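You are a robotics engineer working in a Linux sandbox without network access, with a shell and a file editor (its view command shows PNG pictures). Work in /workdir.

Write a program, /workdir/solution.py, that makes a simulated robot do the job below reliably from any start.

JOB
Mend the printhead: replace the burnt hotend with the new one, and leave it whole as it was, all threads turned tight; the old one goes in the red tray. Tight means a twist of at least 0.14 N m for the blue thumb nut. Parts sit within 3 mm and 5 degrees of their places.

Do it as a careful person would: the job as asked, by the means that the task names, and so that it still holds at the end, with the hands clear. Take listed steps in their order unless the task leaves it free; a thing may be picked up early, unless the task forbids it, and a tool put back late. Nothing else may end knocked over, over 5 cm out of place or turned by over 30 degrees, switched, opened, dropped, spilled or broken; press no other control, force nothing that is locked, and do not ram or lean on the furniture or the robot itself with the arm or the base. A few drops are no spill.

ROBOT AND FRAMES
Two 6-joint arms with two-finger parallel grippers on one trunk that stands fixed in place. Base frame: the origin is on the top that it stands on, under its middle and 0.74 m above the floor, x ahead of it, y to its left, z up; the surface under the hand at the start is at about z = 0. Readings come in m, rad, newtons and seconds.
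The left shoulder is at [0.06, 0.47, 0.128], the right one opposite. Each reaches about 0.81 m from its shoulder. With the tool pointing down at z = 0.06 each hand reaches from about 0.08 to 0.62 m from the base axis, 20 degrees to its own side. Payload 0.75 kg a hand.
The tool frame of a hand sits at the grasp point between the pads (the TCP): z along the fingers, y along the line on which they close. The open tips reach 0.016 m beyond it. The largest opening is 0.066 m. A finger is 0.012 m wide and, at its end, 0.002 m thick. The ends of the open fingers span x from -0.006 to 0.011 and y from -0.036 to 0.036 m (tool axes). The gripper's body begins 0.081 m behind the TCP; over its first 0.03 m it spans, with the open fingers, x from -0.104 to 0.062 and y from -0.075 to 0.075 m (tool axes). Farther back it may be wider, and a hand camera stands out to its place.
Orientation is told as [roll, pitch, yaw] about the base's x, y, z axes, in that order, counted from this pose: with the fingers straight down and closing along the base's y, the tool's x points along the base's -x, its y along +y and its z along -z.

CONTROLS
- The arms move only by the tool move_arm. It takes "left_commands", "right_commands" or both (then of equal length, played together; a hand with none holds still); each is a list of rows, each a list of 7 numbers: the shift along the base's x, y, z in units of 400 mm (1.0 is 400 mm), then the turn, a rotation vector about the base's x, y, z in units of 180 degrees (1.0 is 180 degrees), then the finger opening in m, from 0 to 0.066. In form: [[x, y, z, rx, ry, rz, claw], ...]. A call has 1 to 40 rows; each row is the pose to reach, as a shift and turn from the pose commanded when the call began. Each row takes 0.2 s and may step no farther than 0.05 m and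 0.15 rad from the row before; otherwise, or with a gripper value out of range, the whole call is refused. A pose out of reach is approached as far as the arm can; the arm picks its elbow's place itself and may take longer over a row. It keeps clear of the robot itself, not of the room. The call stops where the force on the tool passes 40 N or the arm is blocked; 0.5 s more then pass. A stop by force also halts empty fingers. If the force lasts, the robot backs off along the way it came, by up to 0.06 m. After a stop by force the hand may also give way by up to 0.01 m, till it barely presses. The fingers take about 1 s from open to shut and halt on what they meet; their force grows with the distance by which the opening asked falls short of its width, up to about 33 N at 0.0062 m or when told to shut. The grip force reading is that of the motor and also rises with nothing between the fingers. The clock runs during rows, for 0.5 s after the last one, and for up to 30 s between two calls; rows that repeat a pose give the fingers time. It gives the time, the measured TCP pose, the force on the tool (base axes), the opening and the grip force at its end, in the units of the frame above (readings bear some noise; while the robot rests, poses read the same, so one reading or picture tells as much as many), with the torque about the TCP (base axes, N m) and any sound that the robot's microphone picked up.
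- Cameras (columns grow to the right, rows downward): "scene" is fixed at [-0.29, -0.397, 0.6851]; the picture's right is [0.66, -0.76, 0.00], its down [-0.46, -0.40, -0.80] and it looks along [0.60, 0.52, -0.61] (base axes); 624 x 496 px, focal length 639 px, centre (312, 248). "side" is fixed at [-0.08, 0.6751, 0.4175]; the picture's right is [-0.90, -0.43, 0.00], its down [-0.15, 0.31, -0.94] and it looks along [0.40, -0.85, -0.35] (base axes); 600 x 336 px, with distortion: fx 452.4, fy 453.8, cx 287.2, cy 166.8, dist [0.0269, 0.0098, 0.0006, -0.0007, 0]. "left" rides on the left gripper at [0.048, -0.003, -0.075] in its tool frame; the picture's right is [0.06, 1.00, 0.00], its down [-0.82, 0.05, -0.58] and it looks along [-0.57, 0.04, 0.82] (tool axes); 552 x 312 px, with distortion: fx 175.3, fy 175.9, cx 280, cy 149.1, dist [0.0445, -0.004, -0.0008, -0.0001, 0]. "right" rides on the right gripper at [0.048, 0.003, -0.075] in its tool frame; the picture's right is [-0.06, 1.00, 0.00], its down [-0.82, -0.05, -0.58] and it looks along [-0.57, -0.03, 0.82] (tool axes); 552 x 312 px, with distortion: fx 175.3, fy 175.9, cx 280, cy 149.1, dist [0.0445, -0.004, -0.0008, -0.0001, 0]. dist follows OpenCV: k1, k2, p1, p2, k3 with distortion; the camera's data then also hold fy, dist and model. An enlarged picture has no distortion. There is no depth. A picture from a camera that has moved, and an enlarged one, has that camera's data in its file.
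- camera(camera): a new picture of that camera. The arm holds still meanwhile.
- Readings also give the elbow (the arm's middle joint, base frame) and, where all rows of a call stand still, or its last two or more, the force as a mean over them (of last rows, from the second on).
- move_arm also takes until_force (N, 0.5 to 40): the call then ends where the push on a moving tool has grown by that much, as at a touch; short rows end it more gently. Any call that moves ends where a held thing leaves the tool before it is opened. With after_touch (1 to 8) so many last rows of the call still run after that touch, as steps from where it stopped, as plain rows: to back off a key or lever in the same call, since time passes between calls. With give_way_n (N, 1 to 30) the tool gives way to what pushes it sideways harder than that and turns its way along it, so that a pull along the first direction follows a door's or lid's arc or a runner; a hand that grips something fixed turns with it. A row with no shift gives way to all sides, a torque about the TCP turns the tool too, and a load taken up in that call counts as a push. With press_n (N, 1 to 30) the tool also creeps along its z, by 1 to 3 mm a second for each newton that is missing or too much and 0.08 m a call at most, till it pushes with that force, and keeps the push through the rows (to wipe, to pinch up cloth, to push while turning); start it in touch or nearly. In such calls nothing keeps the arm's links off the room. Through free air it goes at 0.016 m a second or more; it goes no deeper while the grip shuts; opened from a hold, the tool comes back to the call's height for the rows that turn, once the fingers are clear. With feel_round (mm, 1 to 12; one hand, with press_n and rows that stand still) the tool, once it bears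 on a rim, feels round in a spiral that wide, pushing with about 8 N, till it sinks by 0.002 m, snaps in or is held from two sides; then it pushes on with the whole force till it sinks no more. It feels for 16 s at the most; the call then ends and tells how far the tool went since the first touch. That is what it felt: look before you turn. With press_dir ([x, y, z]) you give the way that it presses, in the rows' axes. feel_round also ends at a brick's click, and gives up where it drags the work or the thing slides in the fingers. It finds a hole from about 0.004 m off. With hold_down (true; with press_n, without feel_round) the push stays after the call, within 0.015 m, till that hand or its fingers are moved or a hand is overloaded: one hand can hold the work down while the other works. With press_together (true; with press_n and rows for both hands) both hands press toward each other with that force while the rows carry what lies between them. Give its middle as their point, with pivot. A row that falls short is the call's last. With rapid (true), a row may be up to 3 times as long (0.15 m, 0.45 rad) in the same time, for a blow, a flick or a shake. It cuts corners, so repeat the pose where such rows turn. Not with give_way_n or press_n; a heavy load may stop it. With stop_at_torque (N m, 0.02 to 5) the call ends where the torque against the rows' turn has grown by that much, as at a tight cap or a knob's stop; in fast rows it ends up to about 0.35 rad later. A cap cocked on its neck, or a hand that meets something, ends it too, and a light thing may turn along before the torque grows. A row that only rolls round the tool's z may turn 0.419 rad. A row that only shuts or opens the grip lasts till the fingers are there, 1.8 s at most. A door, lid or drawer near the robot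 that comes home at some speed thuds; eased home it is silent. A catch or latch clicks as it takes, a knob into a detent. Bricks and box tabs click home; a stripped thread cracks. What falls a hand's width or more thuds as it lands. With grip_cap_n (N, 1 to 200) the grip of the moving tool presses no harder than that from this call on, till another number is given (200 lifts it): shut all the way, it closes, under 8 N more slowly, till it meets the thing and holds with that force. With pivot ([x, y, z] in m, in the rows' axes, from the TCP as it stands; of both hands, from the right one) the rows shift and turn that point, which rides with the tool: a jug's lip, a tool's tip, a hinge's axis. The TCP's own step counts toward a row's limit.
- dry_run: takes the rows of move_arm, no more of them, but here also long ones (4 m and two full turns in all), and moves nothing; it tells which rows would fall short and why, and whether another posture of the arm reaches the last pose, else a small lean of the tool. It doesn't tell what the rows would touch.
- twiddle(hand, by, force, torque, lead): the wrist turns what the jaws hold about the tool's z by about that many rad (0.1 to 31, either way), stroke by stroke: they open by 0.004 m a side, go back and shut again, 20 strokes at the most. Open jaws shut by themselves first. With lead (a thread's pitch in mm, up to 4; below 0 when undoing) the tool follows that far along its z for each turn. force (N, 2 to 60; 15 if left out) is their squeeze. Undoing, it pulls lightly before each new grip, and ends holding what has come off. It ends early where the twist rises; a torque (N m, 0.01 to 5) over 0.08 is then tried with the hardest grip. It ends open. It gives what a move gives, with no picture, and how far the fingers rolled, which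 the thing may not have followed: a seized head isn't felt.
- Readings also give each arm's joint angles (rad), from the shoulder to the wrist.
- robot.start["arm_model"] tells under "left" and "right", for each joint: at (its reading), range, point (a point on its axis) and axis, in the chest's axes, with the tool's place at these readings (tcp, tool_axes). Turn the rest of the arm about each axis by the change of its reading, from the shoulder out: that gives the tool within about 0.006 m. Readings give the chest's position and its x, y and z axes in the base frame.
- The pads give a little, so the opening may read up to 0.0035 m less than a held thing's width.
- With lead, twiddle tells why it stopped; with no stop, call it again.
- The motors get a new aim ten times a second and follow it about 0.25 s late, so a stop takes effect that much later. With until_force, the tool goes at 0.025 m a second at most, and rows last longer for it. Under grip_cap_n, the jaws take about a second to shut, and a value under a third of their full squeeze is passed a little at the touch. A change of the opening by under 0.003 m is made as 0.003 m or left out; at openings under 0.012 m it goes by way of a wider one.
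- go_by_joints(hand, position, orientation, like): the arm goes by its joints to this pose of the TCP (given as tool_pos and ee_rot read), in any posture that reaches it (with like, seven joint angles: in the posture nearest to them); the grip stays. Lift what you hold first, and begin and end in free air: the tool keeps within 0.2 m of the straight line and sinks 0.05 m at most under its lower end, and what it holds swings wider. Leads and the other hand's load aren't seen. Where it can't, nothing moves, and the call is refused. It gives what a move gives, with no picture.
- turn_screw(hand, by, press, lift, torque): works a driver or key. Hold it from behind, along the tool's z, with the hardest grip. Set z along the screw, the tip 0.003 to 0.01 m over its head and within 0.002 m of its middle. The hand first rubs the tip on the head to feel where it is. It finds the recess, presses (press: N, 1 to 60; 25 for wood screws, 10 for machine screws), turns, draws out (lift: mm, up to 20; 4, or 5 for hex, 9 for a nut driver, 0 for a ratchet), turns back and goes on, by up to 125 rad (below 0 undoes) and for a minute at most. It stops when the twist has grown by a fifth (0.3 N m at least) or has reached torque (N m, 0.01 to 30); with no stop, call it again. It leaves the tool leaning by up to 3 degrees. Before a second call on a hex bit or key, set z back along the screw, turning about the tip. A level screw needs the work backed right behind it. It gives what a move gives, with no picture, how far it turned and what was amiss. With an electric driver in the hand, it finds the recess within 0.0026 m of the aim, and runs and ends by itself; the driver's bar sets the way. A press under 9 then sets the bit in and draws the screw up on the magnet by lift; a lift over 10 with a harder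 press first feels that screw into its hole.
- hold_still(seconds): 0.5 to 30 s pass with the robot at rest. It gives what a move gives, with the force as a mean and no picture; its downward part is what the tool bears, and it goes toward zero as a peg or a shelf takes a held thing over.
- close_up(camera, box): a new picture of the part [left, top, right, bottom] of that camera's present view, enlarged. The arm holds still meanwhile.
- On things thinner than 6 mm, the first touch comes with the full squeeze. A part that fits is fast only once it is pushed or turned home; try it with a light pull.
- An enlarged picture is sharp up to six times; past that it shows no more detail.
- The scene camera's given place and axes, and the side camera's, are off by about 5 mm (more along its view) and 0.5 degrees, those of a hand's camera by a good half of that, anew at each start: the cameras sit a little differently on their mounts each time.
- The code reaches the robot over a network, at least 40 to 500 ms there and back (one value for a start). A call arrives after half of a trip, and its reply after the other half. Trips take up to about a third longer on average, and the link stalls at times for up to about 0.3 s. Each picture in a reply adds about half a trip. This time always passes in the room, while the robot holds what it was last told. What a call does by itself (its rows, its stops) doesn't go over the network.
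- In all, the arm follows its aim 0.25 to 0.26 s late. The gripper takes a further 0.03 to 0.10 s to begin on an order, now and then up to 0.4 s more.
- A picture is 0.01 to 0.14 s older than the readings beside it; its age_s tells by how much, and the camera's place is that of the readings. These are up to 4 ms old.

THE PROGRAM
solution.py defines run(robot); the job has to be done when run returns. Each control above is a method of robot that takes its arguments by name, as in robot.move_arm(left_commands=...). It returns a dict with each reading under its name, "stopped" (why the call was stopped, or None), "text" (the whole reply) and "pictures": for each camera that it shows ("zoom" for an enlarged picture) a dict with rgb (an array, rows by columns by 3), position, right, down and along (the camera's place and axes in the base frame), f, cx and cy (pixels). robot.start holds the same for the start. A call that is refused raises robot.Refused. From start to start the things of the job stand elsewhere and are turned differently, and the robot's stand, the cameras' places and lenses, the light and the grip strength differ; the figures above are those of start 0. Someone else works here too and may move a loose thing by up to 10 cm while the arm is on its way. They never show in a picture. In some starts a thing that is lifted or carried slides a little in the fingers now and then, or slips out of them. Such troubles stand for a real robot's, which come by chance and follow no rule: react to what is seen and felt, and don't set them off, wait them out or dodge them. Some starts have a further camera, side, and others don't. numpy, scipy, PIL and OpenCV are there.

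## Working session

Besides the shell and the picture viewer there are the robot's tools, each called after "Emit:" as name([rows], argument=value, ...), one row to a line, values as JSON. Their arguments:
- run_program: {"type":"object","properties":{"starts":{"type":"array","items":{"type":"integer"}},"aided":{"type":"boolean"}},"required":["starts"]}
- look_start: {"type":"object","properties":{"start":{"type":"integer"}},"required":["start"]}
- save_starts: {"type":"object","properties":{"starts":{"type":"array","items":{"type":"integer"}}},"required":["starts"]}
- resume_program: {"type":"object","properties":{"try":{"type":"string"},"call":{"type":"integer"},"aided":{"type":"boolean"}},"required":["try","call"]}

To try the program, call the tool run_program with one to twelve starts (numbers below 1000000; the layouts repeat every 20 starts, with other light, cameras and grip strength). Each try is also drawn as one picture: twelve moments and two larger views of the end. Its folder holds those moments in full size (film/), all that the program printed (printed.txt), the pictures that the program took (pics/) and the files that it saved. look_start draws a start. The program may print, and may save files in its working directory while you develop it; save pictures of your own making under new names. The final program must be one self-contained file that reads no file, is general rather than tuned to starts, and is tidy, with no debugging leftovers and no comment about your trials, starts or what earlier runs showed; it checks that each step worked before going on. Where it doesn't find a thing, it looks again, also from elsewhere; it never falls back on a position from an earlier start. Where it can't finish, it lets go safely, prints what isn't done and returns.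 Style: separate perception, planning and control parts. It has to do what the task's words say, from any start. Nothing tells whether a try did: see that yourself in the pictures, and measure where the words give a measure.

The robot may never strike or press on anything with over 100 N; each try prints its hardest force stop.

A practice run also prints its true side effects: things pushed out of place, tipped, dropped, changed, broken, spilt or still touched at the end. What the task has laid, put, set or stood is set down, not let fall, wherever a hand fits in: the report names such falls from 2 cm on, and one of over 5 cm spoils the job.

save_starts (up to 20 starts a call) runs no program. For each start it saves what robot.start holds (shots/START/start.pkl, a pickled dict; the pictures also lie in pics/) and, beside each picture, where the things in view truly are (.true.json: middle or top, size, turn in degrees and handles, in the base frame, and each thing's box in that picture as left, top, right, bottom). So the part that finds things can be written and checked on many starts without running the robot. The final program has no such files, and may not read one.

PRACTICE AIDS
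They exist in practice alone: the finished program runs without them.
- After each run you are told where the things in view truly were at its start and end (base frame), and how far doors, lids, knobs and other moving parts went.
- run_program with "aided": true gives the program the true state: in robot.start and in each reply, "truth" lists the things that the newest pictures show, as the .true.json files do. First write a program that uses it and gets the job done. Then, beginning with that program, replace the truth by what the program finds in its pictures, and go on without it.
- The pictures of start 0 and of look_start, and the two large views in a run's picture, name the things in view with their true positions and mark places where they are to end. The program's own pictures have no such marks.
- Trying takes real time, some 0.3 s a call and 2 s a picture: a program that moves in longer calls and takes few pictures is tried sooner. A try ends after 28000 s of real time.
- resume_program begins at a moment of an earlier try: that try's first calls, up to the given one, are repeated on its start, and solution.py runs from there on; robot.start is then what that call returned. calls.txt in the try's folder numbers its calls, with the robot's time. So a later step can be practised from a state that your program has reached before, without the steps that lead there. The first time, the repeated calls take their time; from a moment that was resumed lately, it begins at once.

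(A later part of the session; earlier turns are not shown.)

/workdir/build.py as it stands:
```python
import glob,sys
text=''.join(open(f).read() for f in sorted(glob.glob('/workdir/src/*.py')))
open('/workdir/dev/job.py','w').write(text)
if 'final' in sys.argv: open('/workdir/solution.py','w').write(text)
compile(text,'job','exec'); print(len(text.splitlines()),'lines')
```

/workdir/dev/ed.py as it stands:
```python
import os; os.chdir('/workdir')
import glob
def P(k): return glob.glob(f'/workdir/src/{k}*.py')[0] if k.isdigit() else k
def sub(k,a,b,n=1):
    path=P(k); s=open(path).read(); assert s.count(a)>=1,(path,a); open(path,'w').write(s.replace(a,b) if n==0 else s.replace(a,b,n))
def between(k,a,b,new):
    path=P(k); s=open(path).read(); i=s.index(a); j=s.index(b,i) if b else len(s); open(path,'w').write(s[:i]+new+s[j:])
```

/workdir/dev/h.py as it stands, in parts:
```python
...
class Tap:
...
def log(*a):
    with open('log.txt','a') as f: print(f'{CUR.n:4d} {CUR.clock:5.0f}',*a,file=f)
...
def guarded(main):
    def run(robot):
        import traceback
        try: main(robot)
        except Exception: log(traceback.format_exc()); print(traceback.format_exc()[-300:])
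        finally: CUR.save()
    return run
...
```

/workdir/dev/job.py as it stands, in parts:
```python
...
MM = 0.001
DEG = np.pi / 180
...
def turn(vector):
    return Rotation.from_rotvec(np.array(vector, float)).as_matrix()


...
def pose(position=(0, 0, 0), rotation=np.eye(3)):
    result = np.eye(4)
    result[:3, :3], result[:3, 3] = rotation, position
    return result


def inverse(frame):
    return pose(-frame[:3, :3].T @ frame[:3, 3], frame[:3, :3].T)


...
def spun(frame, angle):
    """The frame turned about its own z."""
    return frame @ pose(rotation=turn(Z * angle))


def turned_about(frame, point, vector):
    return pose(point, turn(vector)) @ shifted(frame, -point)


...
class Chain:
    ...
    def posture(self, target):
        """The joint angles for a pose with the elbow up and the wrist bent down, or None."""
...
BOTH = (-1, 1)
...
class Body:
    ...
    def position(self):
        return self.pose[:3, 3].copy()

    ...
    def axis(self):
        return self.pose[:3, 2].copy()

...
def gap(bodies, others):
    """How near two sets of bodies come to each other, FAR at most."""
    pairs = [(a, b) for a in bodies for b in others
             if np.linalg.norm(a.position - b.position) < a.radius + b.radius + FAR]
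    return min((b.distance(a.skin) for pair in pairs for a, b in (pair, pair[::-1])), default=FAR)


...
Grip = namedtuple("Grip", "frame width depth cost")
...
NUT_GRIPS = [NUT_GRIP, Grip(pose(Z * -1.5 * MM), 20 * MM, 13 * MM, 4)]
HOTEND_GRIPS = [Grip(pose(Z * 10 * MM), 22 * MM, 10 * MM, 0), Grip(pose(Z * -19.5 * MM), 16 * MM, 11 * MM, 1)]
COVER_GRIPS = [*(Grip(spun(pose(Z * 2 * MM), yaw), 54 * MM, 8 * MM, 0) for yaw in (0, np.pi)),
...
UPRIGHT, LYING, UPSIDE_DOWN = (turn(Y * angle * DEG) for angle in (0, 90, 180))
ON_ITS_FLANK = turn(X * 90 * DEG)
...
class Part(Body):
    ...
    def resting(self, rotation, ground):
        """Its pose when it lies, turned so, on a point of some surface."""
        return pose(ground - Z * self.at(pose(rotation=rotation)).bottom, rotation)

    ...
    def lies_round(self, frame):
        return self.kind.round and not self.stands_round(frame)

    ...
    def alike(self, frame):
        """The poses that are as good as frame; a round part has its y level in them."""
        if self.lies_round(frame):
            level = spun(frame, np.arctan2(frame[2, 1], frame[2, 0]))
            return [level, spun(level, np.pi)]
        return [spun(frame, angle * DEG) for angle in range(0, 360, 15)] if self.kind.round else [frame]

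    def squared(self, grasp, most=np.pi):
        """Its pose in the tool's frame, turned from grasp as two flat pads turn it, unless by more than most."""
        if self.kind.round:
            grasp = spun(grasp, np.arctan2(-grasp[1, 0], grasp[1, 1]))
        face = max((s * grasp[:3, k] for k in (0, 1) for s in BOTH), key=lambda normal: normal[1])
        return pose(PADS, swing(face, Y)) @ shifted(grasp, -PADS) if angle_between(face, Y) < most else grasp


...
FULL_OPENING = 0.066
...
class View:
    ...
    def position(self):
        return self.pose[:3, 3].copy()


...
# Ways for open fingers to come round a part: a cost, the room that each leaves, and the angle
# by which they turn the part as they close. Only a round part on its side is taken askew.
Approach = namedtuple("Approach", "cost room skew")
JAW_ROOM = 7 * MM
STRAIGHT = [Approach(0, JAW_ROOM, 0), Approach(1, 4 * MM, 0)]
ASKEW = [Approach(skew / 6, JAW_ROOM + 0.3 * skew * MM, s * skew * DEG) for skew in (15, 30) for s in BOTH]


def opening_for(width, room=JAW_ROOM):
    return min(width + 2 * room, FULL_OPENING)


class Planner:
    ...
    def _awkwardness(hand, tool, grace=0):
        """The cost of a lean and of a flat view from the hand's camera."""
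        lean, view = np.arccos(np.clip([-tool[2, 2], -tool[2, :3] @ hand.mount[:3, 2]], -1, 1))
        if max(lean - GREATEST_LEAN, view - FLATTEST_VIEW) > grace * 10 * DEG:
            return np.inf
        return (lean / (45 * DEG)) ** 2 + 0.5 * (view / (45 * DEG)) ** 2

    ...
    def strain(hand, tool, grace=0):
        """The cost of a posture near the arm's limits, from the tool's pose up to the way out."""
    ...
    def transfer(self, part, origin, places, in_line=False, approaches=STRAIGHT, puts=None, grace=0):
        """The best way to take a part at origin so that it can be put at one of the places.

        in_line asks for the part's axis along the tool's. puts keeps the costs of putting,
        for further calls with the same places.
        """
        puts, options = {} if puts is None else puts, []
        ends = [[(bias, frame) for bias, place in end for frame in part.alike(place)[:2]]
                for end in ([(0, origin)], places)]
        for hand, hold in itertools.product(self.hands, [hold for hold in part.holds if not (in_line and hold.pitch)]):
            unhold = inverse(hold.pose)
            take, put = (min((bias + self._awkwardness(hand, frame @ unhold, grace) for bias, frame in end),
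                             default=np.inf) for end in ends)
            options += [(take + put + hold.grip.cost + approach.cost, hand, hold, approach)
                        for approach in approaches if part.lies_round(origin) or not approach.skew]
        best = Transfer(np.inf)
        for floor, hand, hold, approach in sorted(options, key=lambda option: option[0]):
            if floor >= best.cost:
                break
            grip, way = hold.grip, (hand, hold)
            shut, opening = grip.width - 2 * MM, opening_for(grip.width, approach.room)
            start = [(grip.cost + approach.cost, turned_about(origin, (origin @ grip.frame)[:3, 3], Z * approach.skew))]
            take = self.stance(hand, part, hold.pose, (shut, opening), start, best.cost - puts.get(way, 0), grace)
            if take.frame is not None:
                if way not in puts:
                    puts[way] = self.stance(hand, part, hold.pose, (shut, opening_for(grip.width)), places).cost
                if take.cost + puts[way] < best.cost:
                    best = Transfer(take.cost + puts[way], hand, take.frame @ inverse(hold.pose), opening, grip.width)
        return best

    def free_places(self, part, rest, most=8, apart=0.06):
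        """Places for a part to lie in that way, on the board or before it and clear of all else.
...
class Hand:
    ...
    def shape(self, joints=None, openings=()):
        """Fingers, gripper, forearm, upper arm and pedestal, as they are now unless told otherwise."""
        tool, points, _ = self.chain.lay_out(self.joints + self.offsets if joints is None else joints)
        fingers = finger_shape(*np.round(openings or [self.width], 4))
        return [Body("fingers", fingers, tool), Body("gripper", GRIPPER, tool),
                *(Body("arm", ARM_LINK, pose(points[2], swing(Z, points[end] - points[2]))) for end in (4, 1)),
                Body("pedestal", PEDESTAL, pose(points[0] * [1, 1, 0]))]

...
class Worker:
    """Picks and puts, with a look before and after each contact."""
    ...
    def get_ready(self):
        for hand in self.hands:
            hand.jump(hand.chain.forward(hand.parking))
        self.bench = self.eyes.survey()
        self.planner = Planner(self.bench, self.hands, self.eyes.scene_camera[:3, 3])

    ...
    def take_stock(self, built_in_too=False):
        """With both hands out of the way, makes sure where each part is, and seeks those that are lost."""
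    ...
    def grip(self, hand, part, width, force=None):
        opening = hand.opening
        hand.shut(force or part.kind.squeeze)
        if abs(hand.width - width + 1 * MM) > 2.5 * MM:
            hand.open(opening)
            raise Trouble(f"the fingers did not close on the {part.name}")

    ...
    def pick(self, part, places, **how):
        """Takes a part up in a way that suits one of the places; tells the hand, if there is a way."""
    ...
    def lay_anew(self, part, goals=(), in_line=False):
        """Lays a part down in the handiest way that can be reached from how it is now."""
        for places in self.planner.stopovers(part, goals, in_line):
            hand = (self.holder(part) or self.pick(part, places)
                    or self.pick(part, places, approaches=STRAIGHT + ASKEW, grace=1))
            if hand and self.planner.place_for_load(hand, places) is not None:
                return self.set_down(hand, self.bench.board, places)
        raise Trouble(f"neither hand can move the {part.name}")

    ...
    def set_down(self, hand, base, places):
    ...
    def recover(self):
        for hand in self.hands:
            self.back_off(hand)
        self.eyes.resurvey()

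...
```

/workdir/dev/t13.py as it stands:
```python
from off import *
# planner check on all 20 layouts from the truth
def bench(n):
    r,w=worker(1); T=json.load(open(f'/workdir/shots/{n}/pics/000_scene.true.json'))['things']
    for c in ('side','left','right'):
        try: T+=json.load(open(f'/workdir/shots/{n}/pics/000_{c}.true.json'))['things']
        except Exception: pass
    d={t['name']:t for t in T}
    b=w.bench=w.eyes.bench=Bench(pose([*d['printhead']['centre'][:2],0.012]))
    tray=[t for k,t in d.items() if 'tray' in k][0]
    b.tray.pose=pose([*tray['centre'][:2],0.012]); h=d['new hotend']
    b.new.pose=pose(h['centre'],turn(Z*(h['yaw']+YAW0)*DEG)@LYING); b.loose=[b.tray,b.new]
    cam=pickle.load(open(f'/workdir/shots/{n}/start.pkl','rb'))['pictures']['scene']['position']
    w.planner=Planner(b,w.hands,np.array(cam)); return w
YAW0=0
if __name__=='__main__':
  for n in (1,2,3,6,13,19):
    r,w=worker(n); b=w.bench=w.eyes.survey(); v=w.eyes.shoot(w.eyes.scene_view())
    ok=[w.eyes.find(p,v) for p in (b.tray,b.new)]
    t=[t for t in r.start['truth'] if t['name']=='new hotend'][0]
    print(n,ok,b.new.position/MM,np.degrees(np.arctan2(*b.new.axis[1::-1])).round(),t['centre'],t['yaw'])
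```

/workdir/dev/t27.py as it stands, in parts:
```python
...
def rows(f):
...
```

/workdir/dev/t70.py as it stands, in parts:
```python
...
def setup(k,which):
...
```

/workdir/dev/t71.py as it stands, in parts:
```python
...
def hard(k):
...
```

```bash
cd /workdir/dev; export OMP_NUM_THREADS=1 OPENBLAS_NUM_THREADS=1; cat > t75.py <<'E'
"""t75.py k... : best room for the hard ones, by grip"""
from t71 import *
def case(k):
    if k==311:
        w,part,d=setup(11,'new'); part.pose=part.resting(turn(Z*259*DEG)@LYING,np.array([.124,.157,0])); return w,part,d
    return setup(-k,'new') if k<0 else hard(k)
def one(k):
    w,part,d=case(k)
    b,P=w.bench,w.planner; out=[f'== {k} {(part.position/MM).round()[:2]} yaw {np.degrees(np.arctan2(*part.axis[1::-1])):.0f}']
    base=list(part.kind.grips[:2]); stem=Grip(pose(Z*24*MM),12*MM,12*MM,6); end=Grip(pose(rotation=ON_ITS_FLANK),61*MM,10*MM,0)
    part.kind=part.kind._replace(grips=[*base,stem,end]); part.__dict__.pop('holds',None); rows={}
    for H in w.hands:
     for hold in part.holds:
      for ap in [Approach(0,2.5*MM,0)]+(ASKEW if hold.grip is not end else []):
        for fr in part.alike(turned_about(part.pose,(part.pose@hold.grip.frame)[:3,3],Z*ap.skew)):
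            tool=fr@inverse(hold.pose)
            if P._awkwardness(H,tool,1)==np.inf or P.strain(H,tool,1)==np.inf: continue
            j=H.chain.posture(tool)
            f,g,fo,_,pe=H.shape(j,(hold.grip.width-.002,opening_for(hold.grip.width,ap.room))); things=[x for x in b.bodies if x is not part]
            near=min(things,key=lambda x:gap([f],[x]))
            a,c,t=gap([f],things)/MM,gap([g,fo],things)/MM,gap([f,g,fo],[b.trunk,pe])/MM
            rows.setdefault(hold.grip.width,[]).append((min(a-1.5,c-8,t-22),f'{H.side} w{hold.grip.width/MM:.0f} lean {np.degrees(np.arccos(-tool[2,2])):.0f} room {ap.room/MM:.1f} skew {ap.skew/DEG:.0f} f {a:.1f} {near.name} g {c:.0f} trunk {t:.0f}'))
    for v in rows.values(): out.append('   %.1f %s'%max(v))
    return '\n'.join(out)
if __name__=='__main__':
    with Pool(2) as Q:
        for r in Q.imap(one,map(int,sys.argv[1:])): print(r,flush=True)
E
timeout 560 python3 t75.py 311 11 13 19 25 31 39 -19 -31 -35
```

```text
== 311 [124. 157.] yaw -101
   -2.9 left w22 lean 20 room 2.5 skew 0 f -1.4 board g 30 trunk 30
   -3.2 left w16 lean 10 room 2.5 skew 0 f -1.7 board g 30 trunk 30
   0.2 left w61 lean 10 room 2.5 skew 0 f 1.7 board g 17 trunk 30
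   -20.9 right w12 lean 65 room 16.0 skew 30 f -5.7 board g -13 trunk 30
== 11 [124.  14.] yaw -93
   -6.5 right w22 lean 35 room 16.0 skew 30 f -5.0 board g 4 trunk 30
   -6.3 left w16 lean 20 room 16.0 skew -30 f -4.8 board g 10 trunk 30
   -10.6 right w61 lean 20 room 2.5 skew 0 f 3.3 table g -3 trunk 30
   -5.7 right w12 lean 40 room 11.5 skew 15 f -4.2 board g 9 trunk 30
== 13 [127. 244.] yaw -97
   -3.8 left w22 lean 5 room 2.5 skew 0 f -2.3 board g 30 trunk 30
   -4.3 left w16 lean 5 room 2.5 skew 0 f -2.8 board g 30 trunk 30
   0.6 left w61 lean 5 room 2.5 skew 0 f 2.1 board g 30 trunk 30
   -32.1 right w12 lean 70 room 16.0 skew 30 f -5.7 board g -24 trunk 30
== 19 [123.  37.] yaw 92
   -7.0 left w22 lean 30 room 16.0 skew -30 f -5.2 board g 1 trunk 30
   -6.7 right w16 lean 40 room 11.5 skew 15 f -5.2 board g 7 trunk 17
   -6.4 left w12 lean 25 room 16.0 skew -30 f -4.9 board g 7 trunk 30
   -20.2 left w61 lean 15 room 2.5 skew 0 f 4.1 table g -12 trunk 30
== 25 [238. 149.] yaw 7
   -4.6 left w22 lean 40 room 2.5 skew 0 f -3.1 printhead g 9 trunk 30
   -8.3 left w16 lean 15 room 16.0 skew -30 f -6.8 printhead g 15 trunk 30
   -0.3 left w12 lean 25 room 2.5 skew 0 f 1.2 board g 28 trunk 30
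   -0.2 left w61 lean 25 room 2.5 skew 0 f 1.3 board g 21 trunk 30
== 31 [124.  15.] yaw -95
   -6.5 right w22 lean 35 room 16.0 skew 30 f -5.0 board g 5 trunk 28
   -6.3 left w16 lean 20 room 16.0 skew -30 f -4.8 board g 10 trunk 30
   -9.9 right w61 lean 30 room 2.5 skew 0 f 2.8 table g -2 trunk 30
   -6.4 right w12 lean 50 room 11.5 skew 15 f -3.8 board g 2 trunk 30
== 39 [123.  66.] yaw 86
   -4.9 left w22 lean 45 room 2.5 skew 0 f -3.4 board g 9 trunk 30
   -6.0 left w16 lean 30 room 11.5 skew -15 f -4.4 board g 2 trunk 30
   -2.4 left w12 lean 45 room 2.5 skew 0 f -0.9 board g 10 trunk 30
   -8.0 left w61 lean 15 room 2.5 skew 0 f 4.1 table g 0 trunk 30
== -19 [ 10. 136.] yaw 110
   -12.8 left w61 lean 45 room 2.5 skew 0 f 3.7 table g -5 trunk 30
== -31 [120.  80.] yaw -90
   -6.6 left w22 lean 30 room 11.5 skew -15 f -5.0 board g 1 trunk 30
   -0.6 left w16 lean 50 room 2.5 skew 0 f 0.9 board g 10 trunk 30
   0.7 left w61 lean 15 room 2.5 skew 0 f 3.6 table g 9 trunk 30
   -12.0 right w12 lean 35 room 16.0 skew 30 f -4.0 board g -4 trunk 17
== -35 [258. -14.] yaw 0
   -2.7 right w22 lean 20 room 2.5 skew 0 f -1.2 board g 21 trunk 30
   -6.8 right w16 lean 30 room 16.0 skew -30 f -5.3 printhead g 29 trunk 30
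   1.5 right w12 lean 25 room 16.0 skew -30 f 3.0 board g 20 trunk 30
   2.4 right w61 lean 20 room 2.5 skew 0 f 3.9 board g 12 trunk 30
```

```bash
cd /workdir; cat dev/h.py | head -120; cat dev/stub.py; cat dev/lg.sh
```

```text
import sys,pickle,time,os,zlib; sys.path.insert(0,'/workdir/dev'); sys.path.insert(0,'/workdir')
import job; from job import *
from PIL import Image
np.set_printoptions(precision=1,suppress=True,linewidth=170)
CUR=None
def current(): return CUR
class Tap:
    def __init__(s,robot,start=None,n=0):
        global CUR; CUR=s
        s.r=robot; s.start=start or robot.start; s.Refused=robot.Refused; s.log=[]; s.pics=[]; s.keep=2; s.n=n; s.truth={}; s.clock=0; s.note(robot.start)
    def __reduce__(s): return (current,())
    def note(s,r):
        if r.get('truth'):
            s.lasttruth=r['truth']
            for t in r['truth']: s.truth[t['name']]=t
        s.clock=r.get('clock',s.clock)
    def __getattr__(s,n):
        f=getattr(s.r,n)
        def g(**k):
            s.n+=1; r=f(**k); s.note(r)
            s.pics=s.pics[-s.keep:]+[{k:{**v,'rgb':cv2.imencode('.png',v['rgb'])[1]} for k,v in r['pictures'].items()}] if r.get('pictures') else s.pics
            if r.get('sound'): log('SOUND',r['sound'])
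            s.log.append((s.n,n,k,{a:b for a,b in r.items() if a!='pictures'})); return r
        return g
    def save(s): pickle.dump(s.log,open('log.pkl','wb')); pickle.dump(s.start,open('start.pkl','wb'))
    def checkpoint(s,name,state):
        pickle.dump((s.start,s.n,pickle.dumps(state)),open(f'cp_{name}.pkl','wb'))
def restore(robot,path):
    start,n,blob=pickle.load(open(path,'rb')); t=Tap(robot,start,n); return t,loads(blob)
class _Any:
    def __new__(c,*a): return object.__new__(c)
class _U(pickle.Unpickler):
    def find_class(s,m,n): return _Any if n in ('Kind','Grip','Hold') else super().find_class(m,n)
def loads(blob):
    import io; return _U(io.BytesIO(blob)).load()
def renew(b):
    b.table.solids,b.table.pose=TABLE,pose(); b.board.solids,b.stand.solids=BOARD,STAND
    for p,k,s in zip(b.parts,(TRAY,COVER,NEW_HOTEND,BURNT_HOTEND,NUT,NUT),(None,COVER_SEAT,HOTEND_SEAT,HOTEND_SEAT,*NUT_SEATS)):
        p.kind,p.solids,p.seat=k,k.solids,s; p.__dict__.pop('holds',None)
def log(*a):
    with open('log.txt','a') as f: print(f'{CUR.n:4d} {CUR.clock:5.0f}',*a,file=f)
def drawn(fit,p,gamma=0.7):
    im=np.clip((p.rgb/255.)**gamma*255,0,255).astype(np.uint8)
    for o in fit.outlines:
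        if o.picture is p:
            gaps,_=o.misfit(); uv,_=p.project(o.view.pose,o.points())
            for q,g in zip(uv,o.on_edge()): cv2.circle(im,(int(round(q[0])),int(round(q[1]))),1,(0,255,0) if g else (255,0,255),-1)
    return im
def sheet(fit,path):
    ims=[drawn(fit,p) for v in fit.views for p in v.pictures]
    ims=[cv2.resize(i,(i.shape[1]*312//i.shape[0],312),interpolation=cv2.INTER_AREA) for i in ims]
    Image.fromarray(np.hstack(ims)).save(path,quality=88)
def err(a,b):
    s=step_between(a,b); return f'{s[:3]/MM} {s[3:]/DEG}'
def rel(bench,T):
    R=inverse(bench.stand.pose)@T; return f'{R[:3,3]/MM} z{R[:3,2]*57.3}'
def true_rel(name,near=None):
    P=np.array(CUR.start_stand) if 'start_stand' in CUR.__dict__ else None
    ts=[t for t in getattr(CUR,'__dict__').get('lasttruth',[]) if name.split()[-1] in t['name'] and name.split()[0] in t['name']]
    st=CUR.truth.get('printhead')
    if not ts or not st: return ''
    c=[(np.array(t['centre'])-[*st['centre'][:2],0.012])/MM for t in ts]
    k=int(np.argmin([np.linalg.norm(x-near) for x in c]))
    return f"T{c[k].round().astype(int)} y{ts[k]['yaw']:.0f} t{ts[k]['tilt']:.0f}"
_look=Eyes.look; _run=Fit.run; LAST=[None]
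def frun(self,r):
    if len(self.bodies)>2: LAST[0]=self
    return _run(self,r)
Fit.run=frun
def look(self,hand,part=None,leeway=IN_HAND):
    before=hand.tool; t0=time.process_time(); LAST[0]=None; CUR.pics=[]
    blob=pickle.dumps((self.bench,self.hands,self.scene_camera,hand,part,leeway)) if 'runs' in os.getcwd() else None
    try: _look(self,hand,part,leeway)
    finally:
        if blob: os.makedirs('looks',exist_ok=True); pickle.dump((zlib.compress(blob),CUR.pics,CUR.lasttruth if 'lasttruth' in CUR.__dict__ else None),open(f'looks/{CUR.n:04d}.pkl','wb'))
        f=LAST[0]; b=self.bench; p=part
        if f:
            sheet(f,f'm{CUR.n:04d}.jpg')
            msg=f'look {hand.side[0]} bench {f.support([b.board,b.stand],f.views[0])} corr {np.linalg.norm((hand.tool-before)[:3,3])/MM:.1f}'
            if p: msg+=f' | {p.name} {[f.support([p],v) for v in f.views]} at {rel(b,p.pose)} {true_rel(p.name,(p.position-b.stand.position)/MM)} tool {carry(inverse(hand.tool),p.position)/MM}'
            log(msg,f'w{hand.width/MM:.1f} cpu {time.process_time()-t0:.1f}')
Eyes.look=look
def traced(cls,name,show=lambda *a,**k:''):
    f=getattr(cls,name)
    def g(self,*a,**k):
        t0=time.process_time(); r=f(self,*a,**k); log(f'<{name}>',show(r,*a),f'cpu {time.process_time()-t0:.1f}'); return r
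    setattr(cls,name,g)
def tool_text(T): return f'lean {angle_between(T[:3,2],-Z)/DEG:.0f} wrist az {np.degrees(np.arctan2(-T[1,2],-T[0,2])):.0f} cam {"up" if T[2,0]>0 else "down"}'
def recorded(name):
    f=getattr(Eyes,name)
    def g(self,*a):
        blob=pickle.dumps((self.bench,self.hands,self.scene_camera,self.refuted,name,a)); CUR.pics=[]; CUR.keep=99
        try: return f(self,*a)
        finally:
            CUR.keep=2; os.makedirs('finds',exist_ok=True); pickle.dump((zlib.compress(blob),CUR.pics,CUR.__dict__.get('lasttruth')),open(f'finds/{CUR.n:04d}_{name}.pkl','wb'))
    setattr(Eyes,name,g)
if 'runs' in os.getcwd():
    for _n in ('find','still_there','find_seated'): recorded(_n)
    traced(Eyes,'find',lambda r,p,v:f'{p.name} {v.name} {r} {p.position/MM} {p.axis*57.3}')
    traced(Eyes,'find_seated',lambda r,p:f'{p.name} {r}')
    _st=Eyes.still_there
    def st(self,p):
        r=_st(self,p)
        if not r: log('<gone>',p.name)
        return r
    Eyes.still_there=st
    _pick=Worker.reach_for
    def rf(self,hand,part,tool,opening): log('<reach>',hand.side,part.name,tool_text(tool),f'open {opening/MM:.0f}'); return _pick(self,hand,part,tool,opening)
    Worker.reach_for=rf
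    _wind=Worker.wind
    def wd(hand,step):
        n=CUR.n; r=_wind(hand,step); s=hand.side
        log('<wind>',step,f'fr {np.mean(hand.idle_torques):.2f}',' '.join(f"{x[3][s+'_torque'][2]*100:.0f}" for x in CUR.log if x[0]>n),f'-> {r:.2f}'); return r
    Worker.wind=staticmethod(wd)
    for _n in ('put_aside','scrap','build_in','screw_on'):
        def mk(_n,f=getattr(Worker,_n)):
            def g(self,part):
                CUR.checkpoint(f'{CUR.n}',self); log('==',_n,part.name); return f(self,part)
            return g
        setattr(Worker,_n,mk(_n))
import sys; sys.path.insert(0,'/workdir/dev')
from h import *
run=guarded(lambda robot: whole(robot,most=20))
#!/bin/bash
# lg.sh run from to : compact log
awk -v a=${2:-0} -v b=${3:-99999} '($1+0>=a && $1+0<=b && $1 ~ /^[0-9]+$/) || /^[A-Za-z.]*(Error|Trouble|Refused)/ || /line [0-9]+, in/' /workdir/runs/$1/log.txt | sed -E 's/ +/ /g; s/\[ /[/g; s/ cpu [0-9.]+//; s/ ?57\.[0-9]\]/]/; s/look //; s/bench //; s/thumb //; s/, /\//g; s/File "[^"]*"//' | cut -c1-190
```

```bash
cd /workdir/dev; python3 - <<'E'
from ed import *
sub('30','''HOTEND_GRIPS = [Grip(pose(Z * 10 * MM), 22 * MM, 10 * MM, 0), Grip(pose(Z * -19.5 * MM), 16 * MM, 11 * MM, 1)]''',
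'''HOTEND_GRIPS = [Grip(pose(Z * 10 * MM), 22 * MM, 10 * MM, 0), Grip(pose(Z * -19.5 * MM), 16 * MM, 11 * MM, 1),
                Grip(pose(rotation=turn(X * 90 * DEG)), 61 * MM, 10 * MM, 2)]''')
sub('30','''        if self.kind.round:
            grasp = spun(grasp, np.arctan2(-grasp[1, 0], grasp[1, 1]))
        face = max((s * grasp[:3, k] for k in (0, 1) for s in BOTH), key=lambda normal: normal[1])''',
'''        if self.kind.round and abs(grasp[1, 2]) < 0.8:
            grasp = spun(grasp, np.arctan2(-grasp[1, 0], grasp[1, 1]))
        face = max((s * grasp[:3, k] for k in range(3) for s in BOTH), key=lambda normal: normal[1])''')
sub('60','''# by which they turn the part as they close. Only a round part on its side is taken askew.
''','''# by which they turn the part as they close. Only a round part on its side is taken askew.
# The makeshifts are for a part in a tight spot; by its ends, a hotend can be taken in no other way.
''')
sub('60','''ASKEW = [Approach(skew / 6, JAW_ROOM + 0.3 * skew * MM, s * skew * DEG) for skew in (15, 30) for s in BOTH]
''','''MAKESHIFTS = [*(Approach(skew / 6, JAW_ROOM + 0.3 * skew * MM, s * skew * DEG) for skew in (15, 30) for s in BOTH),
              Approach(4, 2.5 * MM, 0)]
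''')
sub('60','''            options += [(take + put + hold.grip.cost + approach.cost, hand, hold, approach)
                        for approach in approaches if part.lies_round(origin) or not approach.skew]''',
'''            options += [(take + put + hold.grip.cost + approach.cost, hand, hold, approach) for approach in approaches
                        if (part.lies_round(origin) or not approach.skew)
                        and hold.grip.width + 1.5 * approach.room < FULL_OPENING]''')
sub('80','STRAIGHT + ASKEW','STRAIGHT + MAKESHIFTS')
E
cd ..; python3 build.py; grep -n ASKEW -r src dev/h.py dev/t30.py
```

```text
2093 lines
dev/t30.py:36:                s=move(w,b.new,pl) or move(w,b.new,pl,grace=1,approaches=STRAIGHT+ASKEW)
```

```bash
cd /workdir; sed -n 120,200p dev/h.py; cat dev/t30.py
```

```text
        setattr(Worker,_n,mk(_n))
    _ti=Trouble.__init__
    def ti(self,*a): log('TROUBLE',*a); _ti(self,*a)
    Trouble.__init__=ti
def whole(robot,cp=None,most=None):
    """the job, from its start or from a checkpoint"""
    if most: job.MOST_STEPS=most
    if robot.start['clock']>0:
        import glob
        mine=lambda r:(round(r['clock'],1),tuple(np.round(r['left_tool_pos'],3)),tuple(np.round(r['right_tool_pos'],3)))
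        for f in sorted(glob.glob('/workdir/runs/*/log.pkl'))[::-1]:
            d=os.path.dirname(f); ns={int(c.split('cp_')[-1][:-4]) for c in glob.glob(d+'/cp_[0-9]*.pkl')}
            hits=[x[0] for x in (pickle.load(open(f,'rb')) if ns else []) if x[0] in ns and 'clock' in x[3] and abs(x[3]['clock']-robot.start['clock'])<0.6 and np.allclose(x[3]['left_tool_pos'],robot.start['left_tool_pos'],atol=.002) and np.allclose(x[3]['right_tool_pos'],robot.start['right_tool_pos'],atol=.002)]
            if hits: cp=f'{d}/cp_{hits[0]}.pkl'; break
        assert cp,'no checkpoint'
    if cp is None: traced(Worker,'recover'); return job.run(Tap(robot))
    t,w=restore(robot,cp); traced(Worker,'recover'); job.Worker=lambda r:w; w.planner.failed=getattr(w.planner,'failed',[]); w.eyes.refuted=[]; renew(w.bench)
    job.run(t)
def guarded(main):
    def run(robot):
        import traceback
        try: main(robot)
        except Exception: log(traceback.format_exc()); print(traceback.format_exc()[-300:])
        finally: CUR.save()
    return run
def inject(drops,seed=0):
    """drops: {(part name, n-th carry): tilt in degrees}; lets the part go somewhere on its way"""
    rng=np.random.default_rng(seed); _travel=Worker.travel; count={}
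    def travel(self,hand,target):
        p=hand.held
        if p: count[p.name]=count.get(p.name,0)+1
        if not p or (p.name,count[p.name]) not in drops: return _travel(self,hand,target)
        self.park(hand.partner); hand.recall(target); path=self.planner.route(hand,target); hand.follow(path[:max(2,int(len(path)*rng.uniform(.1,.9)))])
        tilt=drops[p.name,count[p.name]]
        if tilt:
            hand.move(shifted(hand.tool,Z*max(.16-hand.bottom(hand.tool),0)))
            for s in BOTH:
                try: hand.move(turned_about(hand.tool,p.position,p.pose[:3,0]*s*tilt*DEG)); break
                except Trouble: pass
        log('DROP',p.name,rel(self.bench,p.pose))
        for hand.opening in (.066,0.): hand.play([hand.aim])
        raise Trouble('injected drop')
    Worker.travel=travel
def interrupt(name,n):
    """raises Trouble after the n-th call of a Worker method"""
    f=Worker.__dict__[name]; static=isinstance(f,staticmethod); f=f.__func__ if static else f; count=[0]
    def g(*a,**k):
        r=f(*a,**k); count[0]+=1
        if count[0]==n: raise Trouble(f'injected after {name}')
        return r
    setattr(Worker,name,staticmethod(g) if static else g)
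"""planner test: t30.py first last [rand]"""
from t13 import *
import t13
from multiprocessing import Pool
def move(w,part,pl,pitches=False,**k):
    P,b=w.planner,w.bench; T=P.transfer(part,part.pose,pl,pitches,**k)
    if T.hand is None: return None
    H=T.hand; H.joints=H.parking.copy(); H.width=T.opening
    P.route(H,shifted(T.tool,Z*.045)); H.joints=H.chain.posture(T.tool); H.take(part); b.remove(part); H.width=T.width
    fr=P.place_for_load(H,pl)
    if fr is None: raise Trouble('nostance')
    c=fr@inverse(H.grasp); P.route(H,shifted(c,Z*.03)); H.joints=H.parking.copy(); H.held=None; part.pose=fr; b.loose.append(part)
    POSES.append((H.side,T.tool)); POSES.append((H.side,c))
    return f'{H.side[0]}{T.cost:.1f}'+'*'*(T.opening>T.width+.0141)
POSES=[]
def one(k):
    t13.YAW0=90 if k in (13,19) else -90; w=bench(k%20); b,P=w.bench,w.planner; out=[]; rng=np.random.default_rng(k); t0=time.time(); POSES.clear()
    try:
        def jog(part):
            home=part.position
            for _ in range(200):
                g=home+turn(Z*rng.uniform(0,7))@X*rng.uniform(.03,.1); b.remove(part); g[2]=b.height_under(g[None])[0]
                fr=part.resting(turn(Z*rng.uniform(0,7))@LYING,g); o=[x for x in b.bodies if x not in (b.board,b.table)]+[Body('f',[*BOARD[1:],*BOARD_EDGES],b.board.pose)]
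                if g[2]<.013 and g[0]>.03 and gap([part.at(fr)],o)>.004: part.pose=fr; break
            b.loose.append(part)
        if k>=20: jog(b.new)
        out.append('N@'+str((carry(inverse(b.stand.pose),b.new.position)/MM).round().astype(int)[:2].tolist())+f' y{np.degrees(np.arctan2(*b.new.axis[1::-1])):.0f}')
        for nut in b.nuts: r=move(w,nut,P.free_places(nut,UPRIGHT),True); out+=['NUT FAIL'] if r is None else []
        out.append('C:'+str(move(w,b.cover,P.free_places(b.cover,UPRIGHT))))
        out.append('B:'+str(move(w,b.burnt,P.tray_places(b.burnt))))
        goal=[(0,b.seat(b.new))]
        for att in range(4):
            r=move(w,b.new,goal,grace=min(att,1))
            if r: break
            for n,pl in enumerate(P.stopovers(b.new,goal,False)):
                s=move(w,b.new,pl) or move(w,b.new,pl,grace=1,approaches=STRAIGHT+ASKEW)
                if s: break
            out.append(f'S{n}:{s}'+str((carry(inverse(b.stand.pose),b.new.position)/MM).round().astype(int)[:2].tolist()))
            if not s: break
        out.append(f'N:{r}')
        b.remove(b.new); b.built_in.append(b.new)
        r=move(w,b.cover,[(0,b.seat(b.cover))]); b.remove(b.cover); b.built_in.append(b.cover); out+=['COVER BACK FAIL']*(r is None)
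        for nut in b.nuts: r=move(w,nut,[(0,b.seat(nut))],True); b.remove(nut); b.built_in.append(nut); out+=['NUT BACK FAIL']*(r is None)
    except Trouble as e: out.append('FAIL '+str(e))
    return f"{k} {' '.join(out)} {time.time()-t0:.0f}s",list(POSES)
if __name__=='__main__':
    allp=[]
    with Pool(2) as Q:
        for r,p in Q.imap(one,range(int(sys.argv[1]),int(sys.argv[2]))): print(r,flush=True); allp+=p
    pickle.dump(allp,open(f'/tmp/poses_{sys.argv[1]}.pkl','wb'))
```

```bash
cd /workdir; sed -i 's/STRAIGHT+ASKEW/STRAIGHT+MAKESHIFTS/' dev/t30.py dev/t70.py; cat > solution.py <<'E'
import sys; sys.path.insert(0,'/workdir/dev')
from h import *
def main(robot):
    w=Worker(Tap(robot)); w.get_ready(); w.take_stock(); b=w.bench; p=b.new; allg=p.kind.grips; rng=np.random.default_rng(int(p.position[1]*1e4)%1000)
    for k in (2,2,0,2,1,2):
        p.kind=p.kind._replace(grips=[allg[k]]); p.__dict__.pop('holds',None); log('=== grip',k)
        try:
            places=[(c+3*rng.random(),f) for c,f in w.planner.free_places(p,LYING,most=12)]
            hand=w.pick(p,places,approaches=MAKESHIFTS[-1:],grace=1)
            if hand: w.set_down(hand,b.board,places); print('ok',k)
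            else: print('no plan',k)
        except Trouble as e: print('trouble',k,e); w.recover()
        w.take_stock()
run=guarded(main)
E
```

```text
(no output)
```

Emit:
run_program(starts=[12,4,15,9], aided=true)

```text
start 12: the program ran to its end; ended at 365 s after 234 calls; force stops 0; side effects: none; picture: runs/040_start12/film.png
truly, at the start (base frame, m): new hotend middle [0.148, 0.193, 0.011], turned 84.0 degrees; orange fan cover middle [0.285, 0.02, 0.087], turned -90.0 degrees; blue thumb nut middle [0.285, 0.058, 0.108], turned -90.0 degrees; blue thumb nut middle [0.285, -0.018, 0.108], turned -90.0 degrees; burnt hotend middle [0.285, 0.02, 0.074], turned -90.0 degrees; head scrap top [0.27, -0.185, 0.016], turned -90.0 degrees; printhead middle [0.285, 0.02, 0.06], turned -90.0 degrees; printhead kit board middle [0.3, 0.02, 0.019], turned -90.0 degrees; red tray middle [0.27, -0.185, 0.024], turned -90.0 degrees; leaflet middle [0.603, -0.045, 0.133], turned -88.0 degrees; blue cloth middle [0.314, 0.465, 0.023], its own corners [[0.237, 0.488, 0.001], [0.244, 0.376, 0.007], [0.391, 0.499, 0.001], [0.298, 0.526, 0.018]], 21% lying open
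truly, at the end (base frame, m): new hotend middle [0.355, 0.176, 0.023], turned -151.0 degrees; orange fan cover middle [0.285, 0.02, 0.087], turned -90.0 degrees; blue thumb nut middle [0.285, 0.058, 0.108], turned -90.0 degrees; blue thumb nut middle [0.285, -0.018, 0.108], turned -90.0 degrees; burnt hotend middle [0.285, 0.02, 0.074], turned -90.0 degrees; head scrap top [0.27, -0.185, 0.016], turned -90.0 degrees; blue cloth middle [0.314, 0.465, 0.023], its own corners [[0.237, 0.488, 0.001], [0.244, 0.376, 0.007], [0.391, 0.499, 0.001], [0.298, 0.526, 0.018]], 21% lying open; leaflet middle [0.594, -0.9, 0.333], turned -90.0 degrees; red tray middle [0.27, -0.185, 0.024], turned -90.0 degrees
ok 2
ok 2
ok 0
ok 2
ok 1
ok 2

start 4: the program ran to its end; ended at 300 s after 171 calls; force stops 0; side effects: none; picture: runs/040_start4/film.png
truly, at the start (base frame, m): new hotend middle [0.22, 0.076, 0.023], turned -7.0 degrees; orange fan cover middle [0.285, -0.03, 0.087], turned -90.0 degrees; blue thumb nut middle [0.285, 0.008, 0.108], turned -90.0 degrees; blue thumb nut middle [0.285, -0.068, 0.108], turned -90.0 degrees; burnt hotend middle [0.285, -0.03, 0.074], turned -90.0 degrees; head scrap top [0.27, -0.235, 0.016], turned -90.0 degrees; printhead middle [0.285, -0.03, 0.06], turned -90.0 degrees; red tray middle [0.27, -0.235, 0.024], turned -90.0 degrees; printhead kit board middle [0.3, -0.03, 0.019], turned -90.0 degrees; leaflet middle [0.574, -0.145, 0.133], turned -88.0 degrees; blue cloth middle [0.314, 0.415, 0.023], its own corners [[0.237, 0.438, 0.001], [0.244, 0.326, 0.007], [0.391, 0.449, 0.001], [0.298, 0.476, 0.018]], 21% lying open
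truly, at the end (base frame, m): new hotend middle [0.351, 0.114, 0.023], turned -60.0 degrees; orange fan cover middle [0.285, -0.03, 0.087], turned -90.0 degrees; blue thumb nut middle [0.285, 0.008, 0.108], turned -90.0 degrees; blue thumb nut middle [0.285, -0.068, 0.108], turned -90.0 degrees; burnt hotend middle [0.285, -0.03, 0.074], turned -90.0 degrees; head scrap top [0.27, -0.235, 0.016], turned -90.0 degrees; blue cloth middle [0.314, 0.415, 0.023], its own corners [[0.237, 0.438, 0.001], [0.244, 0.326, 0.007], [0.391, 0.449, 0.001], [0.298, 0.476, 0.018]], 21% lying open; red tray middle [0.27, -0.235, 0.024], turned -90.0 degrees
trouble 2 the new hotend is not where it was expected
no plan 2
ok 0
ok 2
ok 1
ok 2

start 15: the program ran to its end; ended at 245 s after 171 calls; force stops 0; side effects: none; picture: runs/040_start15/film.png
truly, at the start (base frame, m): new hotend middle [0.215, -0.029, 0.023], turned -167.0 degrees; orange fan cover middle [0.235, 0.07, 0.087], turned -90.0 degrees; blue thumb nut middle [0.235, 0.108, 0.108], turned -90.0 degrees; blue thumb nut middle [0.235, 0.032, 0.108], turned -90.0 degrees; burnt hotend middle [0.235, 0.07, 0.074], turned -90.0 degrees; head scrap top [0.22, -0.135, 0.016], turned -90.0 degrees; printhead middle [0.235, 0.07, 0.06], turned -90.0 degrees; leaflet middle [0.497, 0.062, 0.133], turned -88.0 degrees; red tray middle [0.22, -0.135, 0.024], turned -90.0 degrees; printhead kit board middle [0.25, 0.07, 0.019], turned -90.0 degrees; blue cloth middle [0.264, 0.515, 0.023], its own corners [[0.187, 0.539, 0.001], [0.194, 0.426, 0.007], [0.341, 0.549, 0.001], [0.248, 0.576, 0.018]], 21% lying open
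truly, at the end (base frame, m): new hotend middle [0.314, -0.085, 0.023], turned 0.0 degrees; orange fan cover middle [0.235, 0.07, 0.087], turned -90.0 degrees; blue thumb nut middle [0.235, 0.108, 0.108], turned -90.0 degrees; blue thumb nut middle [0.235, 0.032, 0.108], turned -90.0 degrees; burnt hotend middle [0.235, 0.07, 0.074], turned -90.0 degrees; head scrap top [0.22, -0.135, 0.016], turned -90.0 degrees; blue cloth middle [0.264, 0.515, 0.023], its own corners [[0.187, 0.539, 0.001], [0.194, 0.426, 0.007], [0.341, 0.549, 0.001], [0.248, 0.576, 0.018]], 21% lying open; leaflet middle [0.544, -0.85, 0.333], turned -90.0 degrees
no plan 2
no plan 2
ok 0
ok 2
ok 1
ok 2

start 9: the program ran to its end; ended at 316 s after 208 calls; force stops 0; side effects: none; picture: runs/040_start9/film.png
truly, at the start (base frame, m): new hotend middle [0.146, 0.18, 0.023], turned 122.0 degrees; orange fan cover middle [0.235, 0.07, 0.087], turned -90.0 degrees; blue thumb nut middle [0.235, 0.108, 0.108], turned -90.0 degrees; blue thumb nut middle [0.235, 0.032, 0.108], turned -90.0 degrees; burnt hotend middle [0.235, 0.07, 0.074], turned -90.0 degrees; head scrap top [0.22, -0.135, 0.016], turned -90.0 degrees; leaflet middle [0.525, 0.011, 0.133], turned -86.0 degrees; red tray middle [0.22, -0.135, 0.024], turned -90.0 degrees; printhead middle [0.235, 0.07, 0.06], turned -90.0 degrees; printhead kit board middle [0.25, 0.07, 0.019], turned -90.0 degrees; blue cloth middle [0.264, 0.515, 0.023], its own corners [[0.187, 0.538, 0.001], [0.194, 0.426, 0.007], [0.341, 0.549, 0.001], [0.248, 0.576, 0.018]], 21% lying open
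truly, at the end (base frame, m): new hotend middle [0.255, 0.181, 0.023], turned -90.0 degrees; orange fan cover middle [0.235, 0.07, 0.087], turned -90.0 degrees; blue thumb nut middle [0.235, 0.108, 0.108], turned -90.0 degrees; blue thumb nut middle [0.235, 0.032, 0.108], turned -90.0 degrees; burnt hotend middle [0.235, 0.07, 0.074], turned -90.0 degrees; head scrap top [0.22, -0.135, 0.016], turned -90.0 degrees; blue cloth middle [0.264, 0.515, 0.023], its own corners [[0.187, 0.538, 0.001], [0.194, 0.426, 0.007], [0.341, 0.549, 0.001], [0.248, 0.576, 0.018]], 21% lying open; leaflet middle [0.544, -0.85, 0.333], turned -90.0 degrees
ok 2
ok 2
trouble 0 the new hotend is not where it was expected
ok 2
ok 1
ok 2
```

```bash
cd /workdir; cp dev/final_039.py solution.py; dev/lg.sh 040_start12 0 90; echo ....; dev/lg.sh 040_start4 0 50; echo ....; dev/lg.sh 040_start9 80 130
```

```text
 4 4 <find_seated> tray False
 6 4 <find> tray scene True [274.4 -183.7 12. ] [-0. 0.]
 6 4 <find_seated> new hotend False
 8 4 <find> new hotend scene True [150. 193.1 10.9] [-57. 5.5 0. ]
 8 4 === grip 2
 8 4 <reach> left new hotend lean 15 wrist az 85 cam up open 66
 11 26 l (106/120) corr 3.5 w44.8
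 15 32 l (90/145) corr 2.8 | new hotend [(110/123)/(86/89)] at [-137.8 172.7 -1.3] z[-57. 5.5 1. ] T[-137 173 -1] y84 t90 tool [-15.2 2.6] w66.1
 23 41 l (125/128) corr 0.6 | new hotend [(122/132)/(82/84)] at [-137.7 172.8 -1.8] z[-57. 4.9 2.1] T[-137 173 -1] y84 t90 tool [0.4 0.4 15.5] w66.1
 29 47 l (129/136) corr 0.2 | new hotend [(113/123)/(73/74)] at [-139.8 175.3 18.2] z[-57. 5.5 0.6] T[-139 175 19] y84 t90 tool [2. 0.2 10.3] w59.3
 33 55 l (142/164) corr 2.7 | new hotend [(115/124)/(67/67)] at [-138.2 119. 49.6] z[-0.1 57.3 0.3] T[-137 119 49] y-1 t90 tool [2.3 0.4 10.2] w59.3
 38 60 l (110/112) corr 0.8 | new hotend [(119/122)/(60/61)] at [-136.8 120.7 5.6] z[0.3 57.3 -0.2] T[-136 120 5] y-3 t90 tool [2.4 0.2 9.5] w59.3
 42 64 l (102/105) corr 0.4 | new hotend [(115/121)/(59/59)] at [-136.7 120.2 -0.8] z[0. 57.3 -0.3] T[-136 120 -1] y-4 t91 tool [2.5 0.2 9.5] w59.3
 47 70 l (146/159) corr 1.9 | new hotend [(111/122)/(66/66)] at [-137.2 119.5 -0.5] z[0.2 57.3 -0.1] T[-136 119 -1] y0 t90 tool [-7.1 -2. 43. ] w66.1
 50 77 === grip 2
 50 77 <reach> left new hotend lean 15 wrist az 0 cam up open 66
 54 90 l (162/183) corr 0.9 | new hotend [(111/118)/(71/71)] at [-137.5 119.4 0.2] z[0.1 57.3 -0.2] T[-136 119 -1] y0 t90 tool [-7.4 1.9 51.2] w66.1
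 59 94 l (120/122) corr 0.5 | new hotend [(122/127)/(77/78)] at [-137.4 119.4 -0.4] z[0.2 57.3 -0.3] T[-136 119 -1] y0 t90 tool [1.3 0. 15.1] w66.1
 66 102 l (114/119) corr 0.2 | new hotend [(114/119)/(62/62)] at [-138.5 121.7 17. ] z[0.2 57.3 0.2] T[-138 121 17] y1 t90 tool [2.6 0.2 8.5] w59.3
 70 109 l (335/378) corr 1.9 | new hotend [(110/119)/(64/65)] at [30.9 112.1 60.6] z[-57.3 -0.5 -0.3] T[31 112 61] y88 t90 tool [2.7 0.3 8.6] w59.3
 75 115 l (195/218) corr 0.8 | new hotend [(112/121)/(60/63)] at [29.5 108.8 15.7] z[-57.3 0.4 0.2] T[30 109 16] y91 t90 tool [2.5 0.4 8.8] w59.3
 79 118 l (156/180) corr 0.8 | new hotend [(112/122)/(59/59)] at [29.6 108.9 10.4] z[-57.3 -0.2 -0.1] T[30 109 11] y89 t90 tool [2.5 0.4 8.8] w59.3
 84 123 l (248/288) corr 0.6 | new hotend [(110/124)/(79/80)] at [29.9 108.5 10.4] z[-57.3 -0.4 1.1] T[30 108 11] y90 t90 tool [-4. 0.1 41.9] w66.1
 87 130 === grip 0
 87 130 <reach> left new hotend lean 21 wrist az 1 cam down open 27
....
 4 4 <find_seated> tray False
 6 4 <find> tray scene True [269.5 -230.7 12. ] [0. -0.]
 6 4 <find_seated> new hotend False
 8 4 <find> new hotend scene True [218.5 80.4 22.9] [-6.6 -56.9 -0. ]
 8 4 === grip 2
 8 4 <reach> left new hotend lean 0 wrist az -40 cam down open 66
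 11 28 l (103/120) corr 7.6 w45.0
 15 37 TROUBLE the new hotend is not where it was expected
 15 37 l (305/379) corr 2.0 | new hotend [(0/123)/(0/112)] at [-65.4 106. 11. ] z[-6.9 -56.9 0. ] T[17 94 11] y151 t90 tool [0.3 0.5] w66.0
 16 37 <find> new hotend left False [218.5 80.4 22.9] [-6.6 -56.9 -0. ]
 16 37 TROUBLE the new hotend is not where it was expected
 20 48 <find_seated> new hotend False
 22 48 <find> new hotend scene True [300.9 68.7 22.9] [-28. -50. 0.]
 22 48 === grip 2
 24 48 === grip 0
 24 48 <reach> left new hotend lean 25 wrist az 60 cam up open 27
 28 74 l (175/242) corr 0.9 | new hotend [(114/128)/(106/121)] at [17.3 94.1 10.8] z[-28.2 -49.9 1.1] T[17 94 11] y151 t90 tool [-22.9 -2.6 42.5] w27.0
 33 79 l (175/244) corr 0.5 | new hotend [(129/139)/(69/72)] at [17.3 94. 10.8] z[-28. -50. 0.7] T[17 94 11] y151 t90 tool [-6.2 0.5 10.3] w27.0
 40 86 l (195/276) corr 1.3 | new hotend [(86/91)/(62/65)] at [15.2 96.8 27. ] z[-28.2 -49.9 0.1] T[15 97 27] y151 t90 tool [-6.7 -0. 5.8] w20.4
 45 100 l (153/153) corr 1.6 | new hotend [(87/96)/(16/16)] at [66.3 216.1 63.5] z[49.4 29. 0.5] T[66 215 63] y-59 t91 tool [-6.8 0.1 5.9] w20.4
 50 106 l (109/112) corr 0.9 | new hotend [(94/102)/(20/20)] at [68.2 216.3 15.4] z[49.7 28.6 0.3] T[68 216 16] y-59 t91 tool [-6.9 0.1 6.3] w20.4
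....
 80 101 l (222/239) corr 0.6 | new hotend [(116/118)/(73/74)] at [67.7 145. 10.7] z[57.3 0.2 -0.9] T[67 145 11] y90 t90 tool [4. 0.1 42.1] w66.1
 83 111 === grip 0
 83 111 <reach> left new hotend lean 1 wrist az 1 cam down open 27
 88 131 TROUBLE the new hotend is not where it was expected
 88 131 l (145/152) corr 0.6 | new hotend [(0/133)/(0/70)] at [67.8 145. 10.7] z[57.3 0.5 -0.9] T[42 207 11] y-176 t90 tool [-5.3 1.6 52.4] w27.0
 90 131 <find> new hotend left True [273.1 276.6 22.9] [5.8 -57. 0. ]
 90 131 TROUBLE the new hotend is not where it was expected
 96 146 === grip 2
 96 146 <reach> left new hotend lean 0 wrist az 93 cam down open 66
 100 162 l (151/153) corr 1.4 | new hotend [(112/114)/(68/70)] at [42.3 206.5 11.6] z[3.2 -57.2 -0.6] T[42 207 11] y-176 t90 tool [4.7 2.8 51.5] w66.1
 105 166 l (153/153) corr 0.7 | new hotend [(123/123)/(33/33)] at [42.4 207. 11.7] z[2.9 -57.2 -0.9] T[42 207 11] y-176 t90 tool [2.4 0. 15.5] w66.1
 111 171 l (206/206) corr 1.1 | new hotend [(111/114)/(25/25)] at [40.9 207.7 30.5] z[2.7 -57.2 -0.4] T[41 208 30] y-177 t90 tool [3.4 0.1 10.6] w59.3
 115 178 l (281/293) corr 0.3 | new hotend [(121/128)/(71/71)] at [65. 121.5 61.4] z[57.3 0. 0. ] T[65 121 61] y-89 t90 tool [3.1 0.1 11. ] w59.3
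 120 183 l (222/247) corr 0.7 | new hotend [(116/120)/(64/65)] at [67. 118.5 16.4] z[57.3 -0.2 -0. ] T[67 119 16] y-90 t90 tool [3.1 0.2 11.1] w59.3
 124 186 l (199/220) corr 0.3 | new hotend [(119/123)/(55/56)] at [66.8 119.9 10.8] z[57.3 0.3 0. ] T[67 120 11] y-89 t90 tool [3.1 0.2 11.1] w59.3
 129 190 l (248/263) corr 0.7 | new hotend [(119/122)/(72/72)] at [67.4 122.6 10.9] z[57.3 1. 0.3] T[67 122 11] y-89 t90 tool [5. -0.7 42.1] w66.1
```

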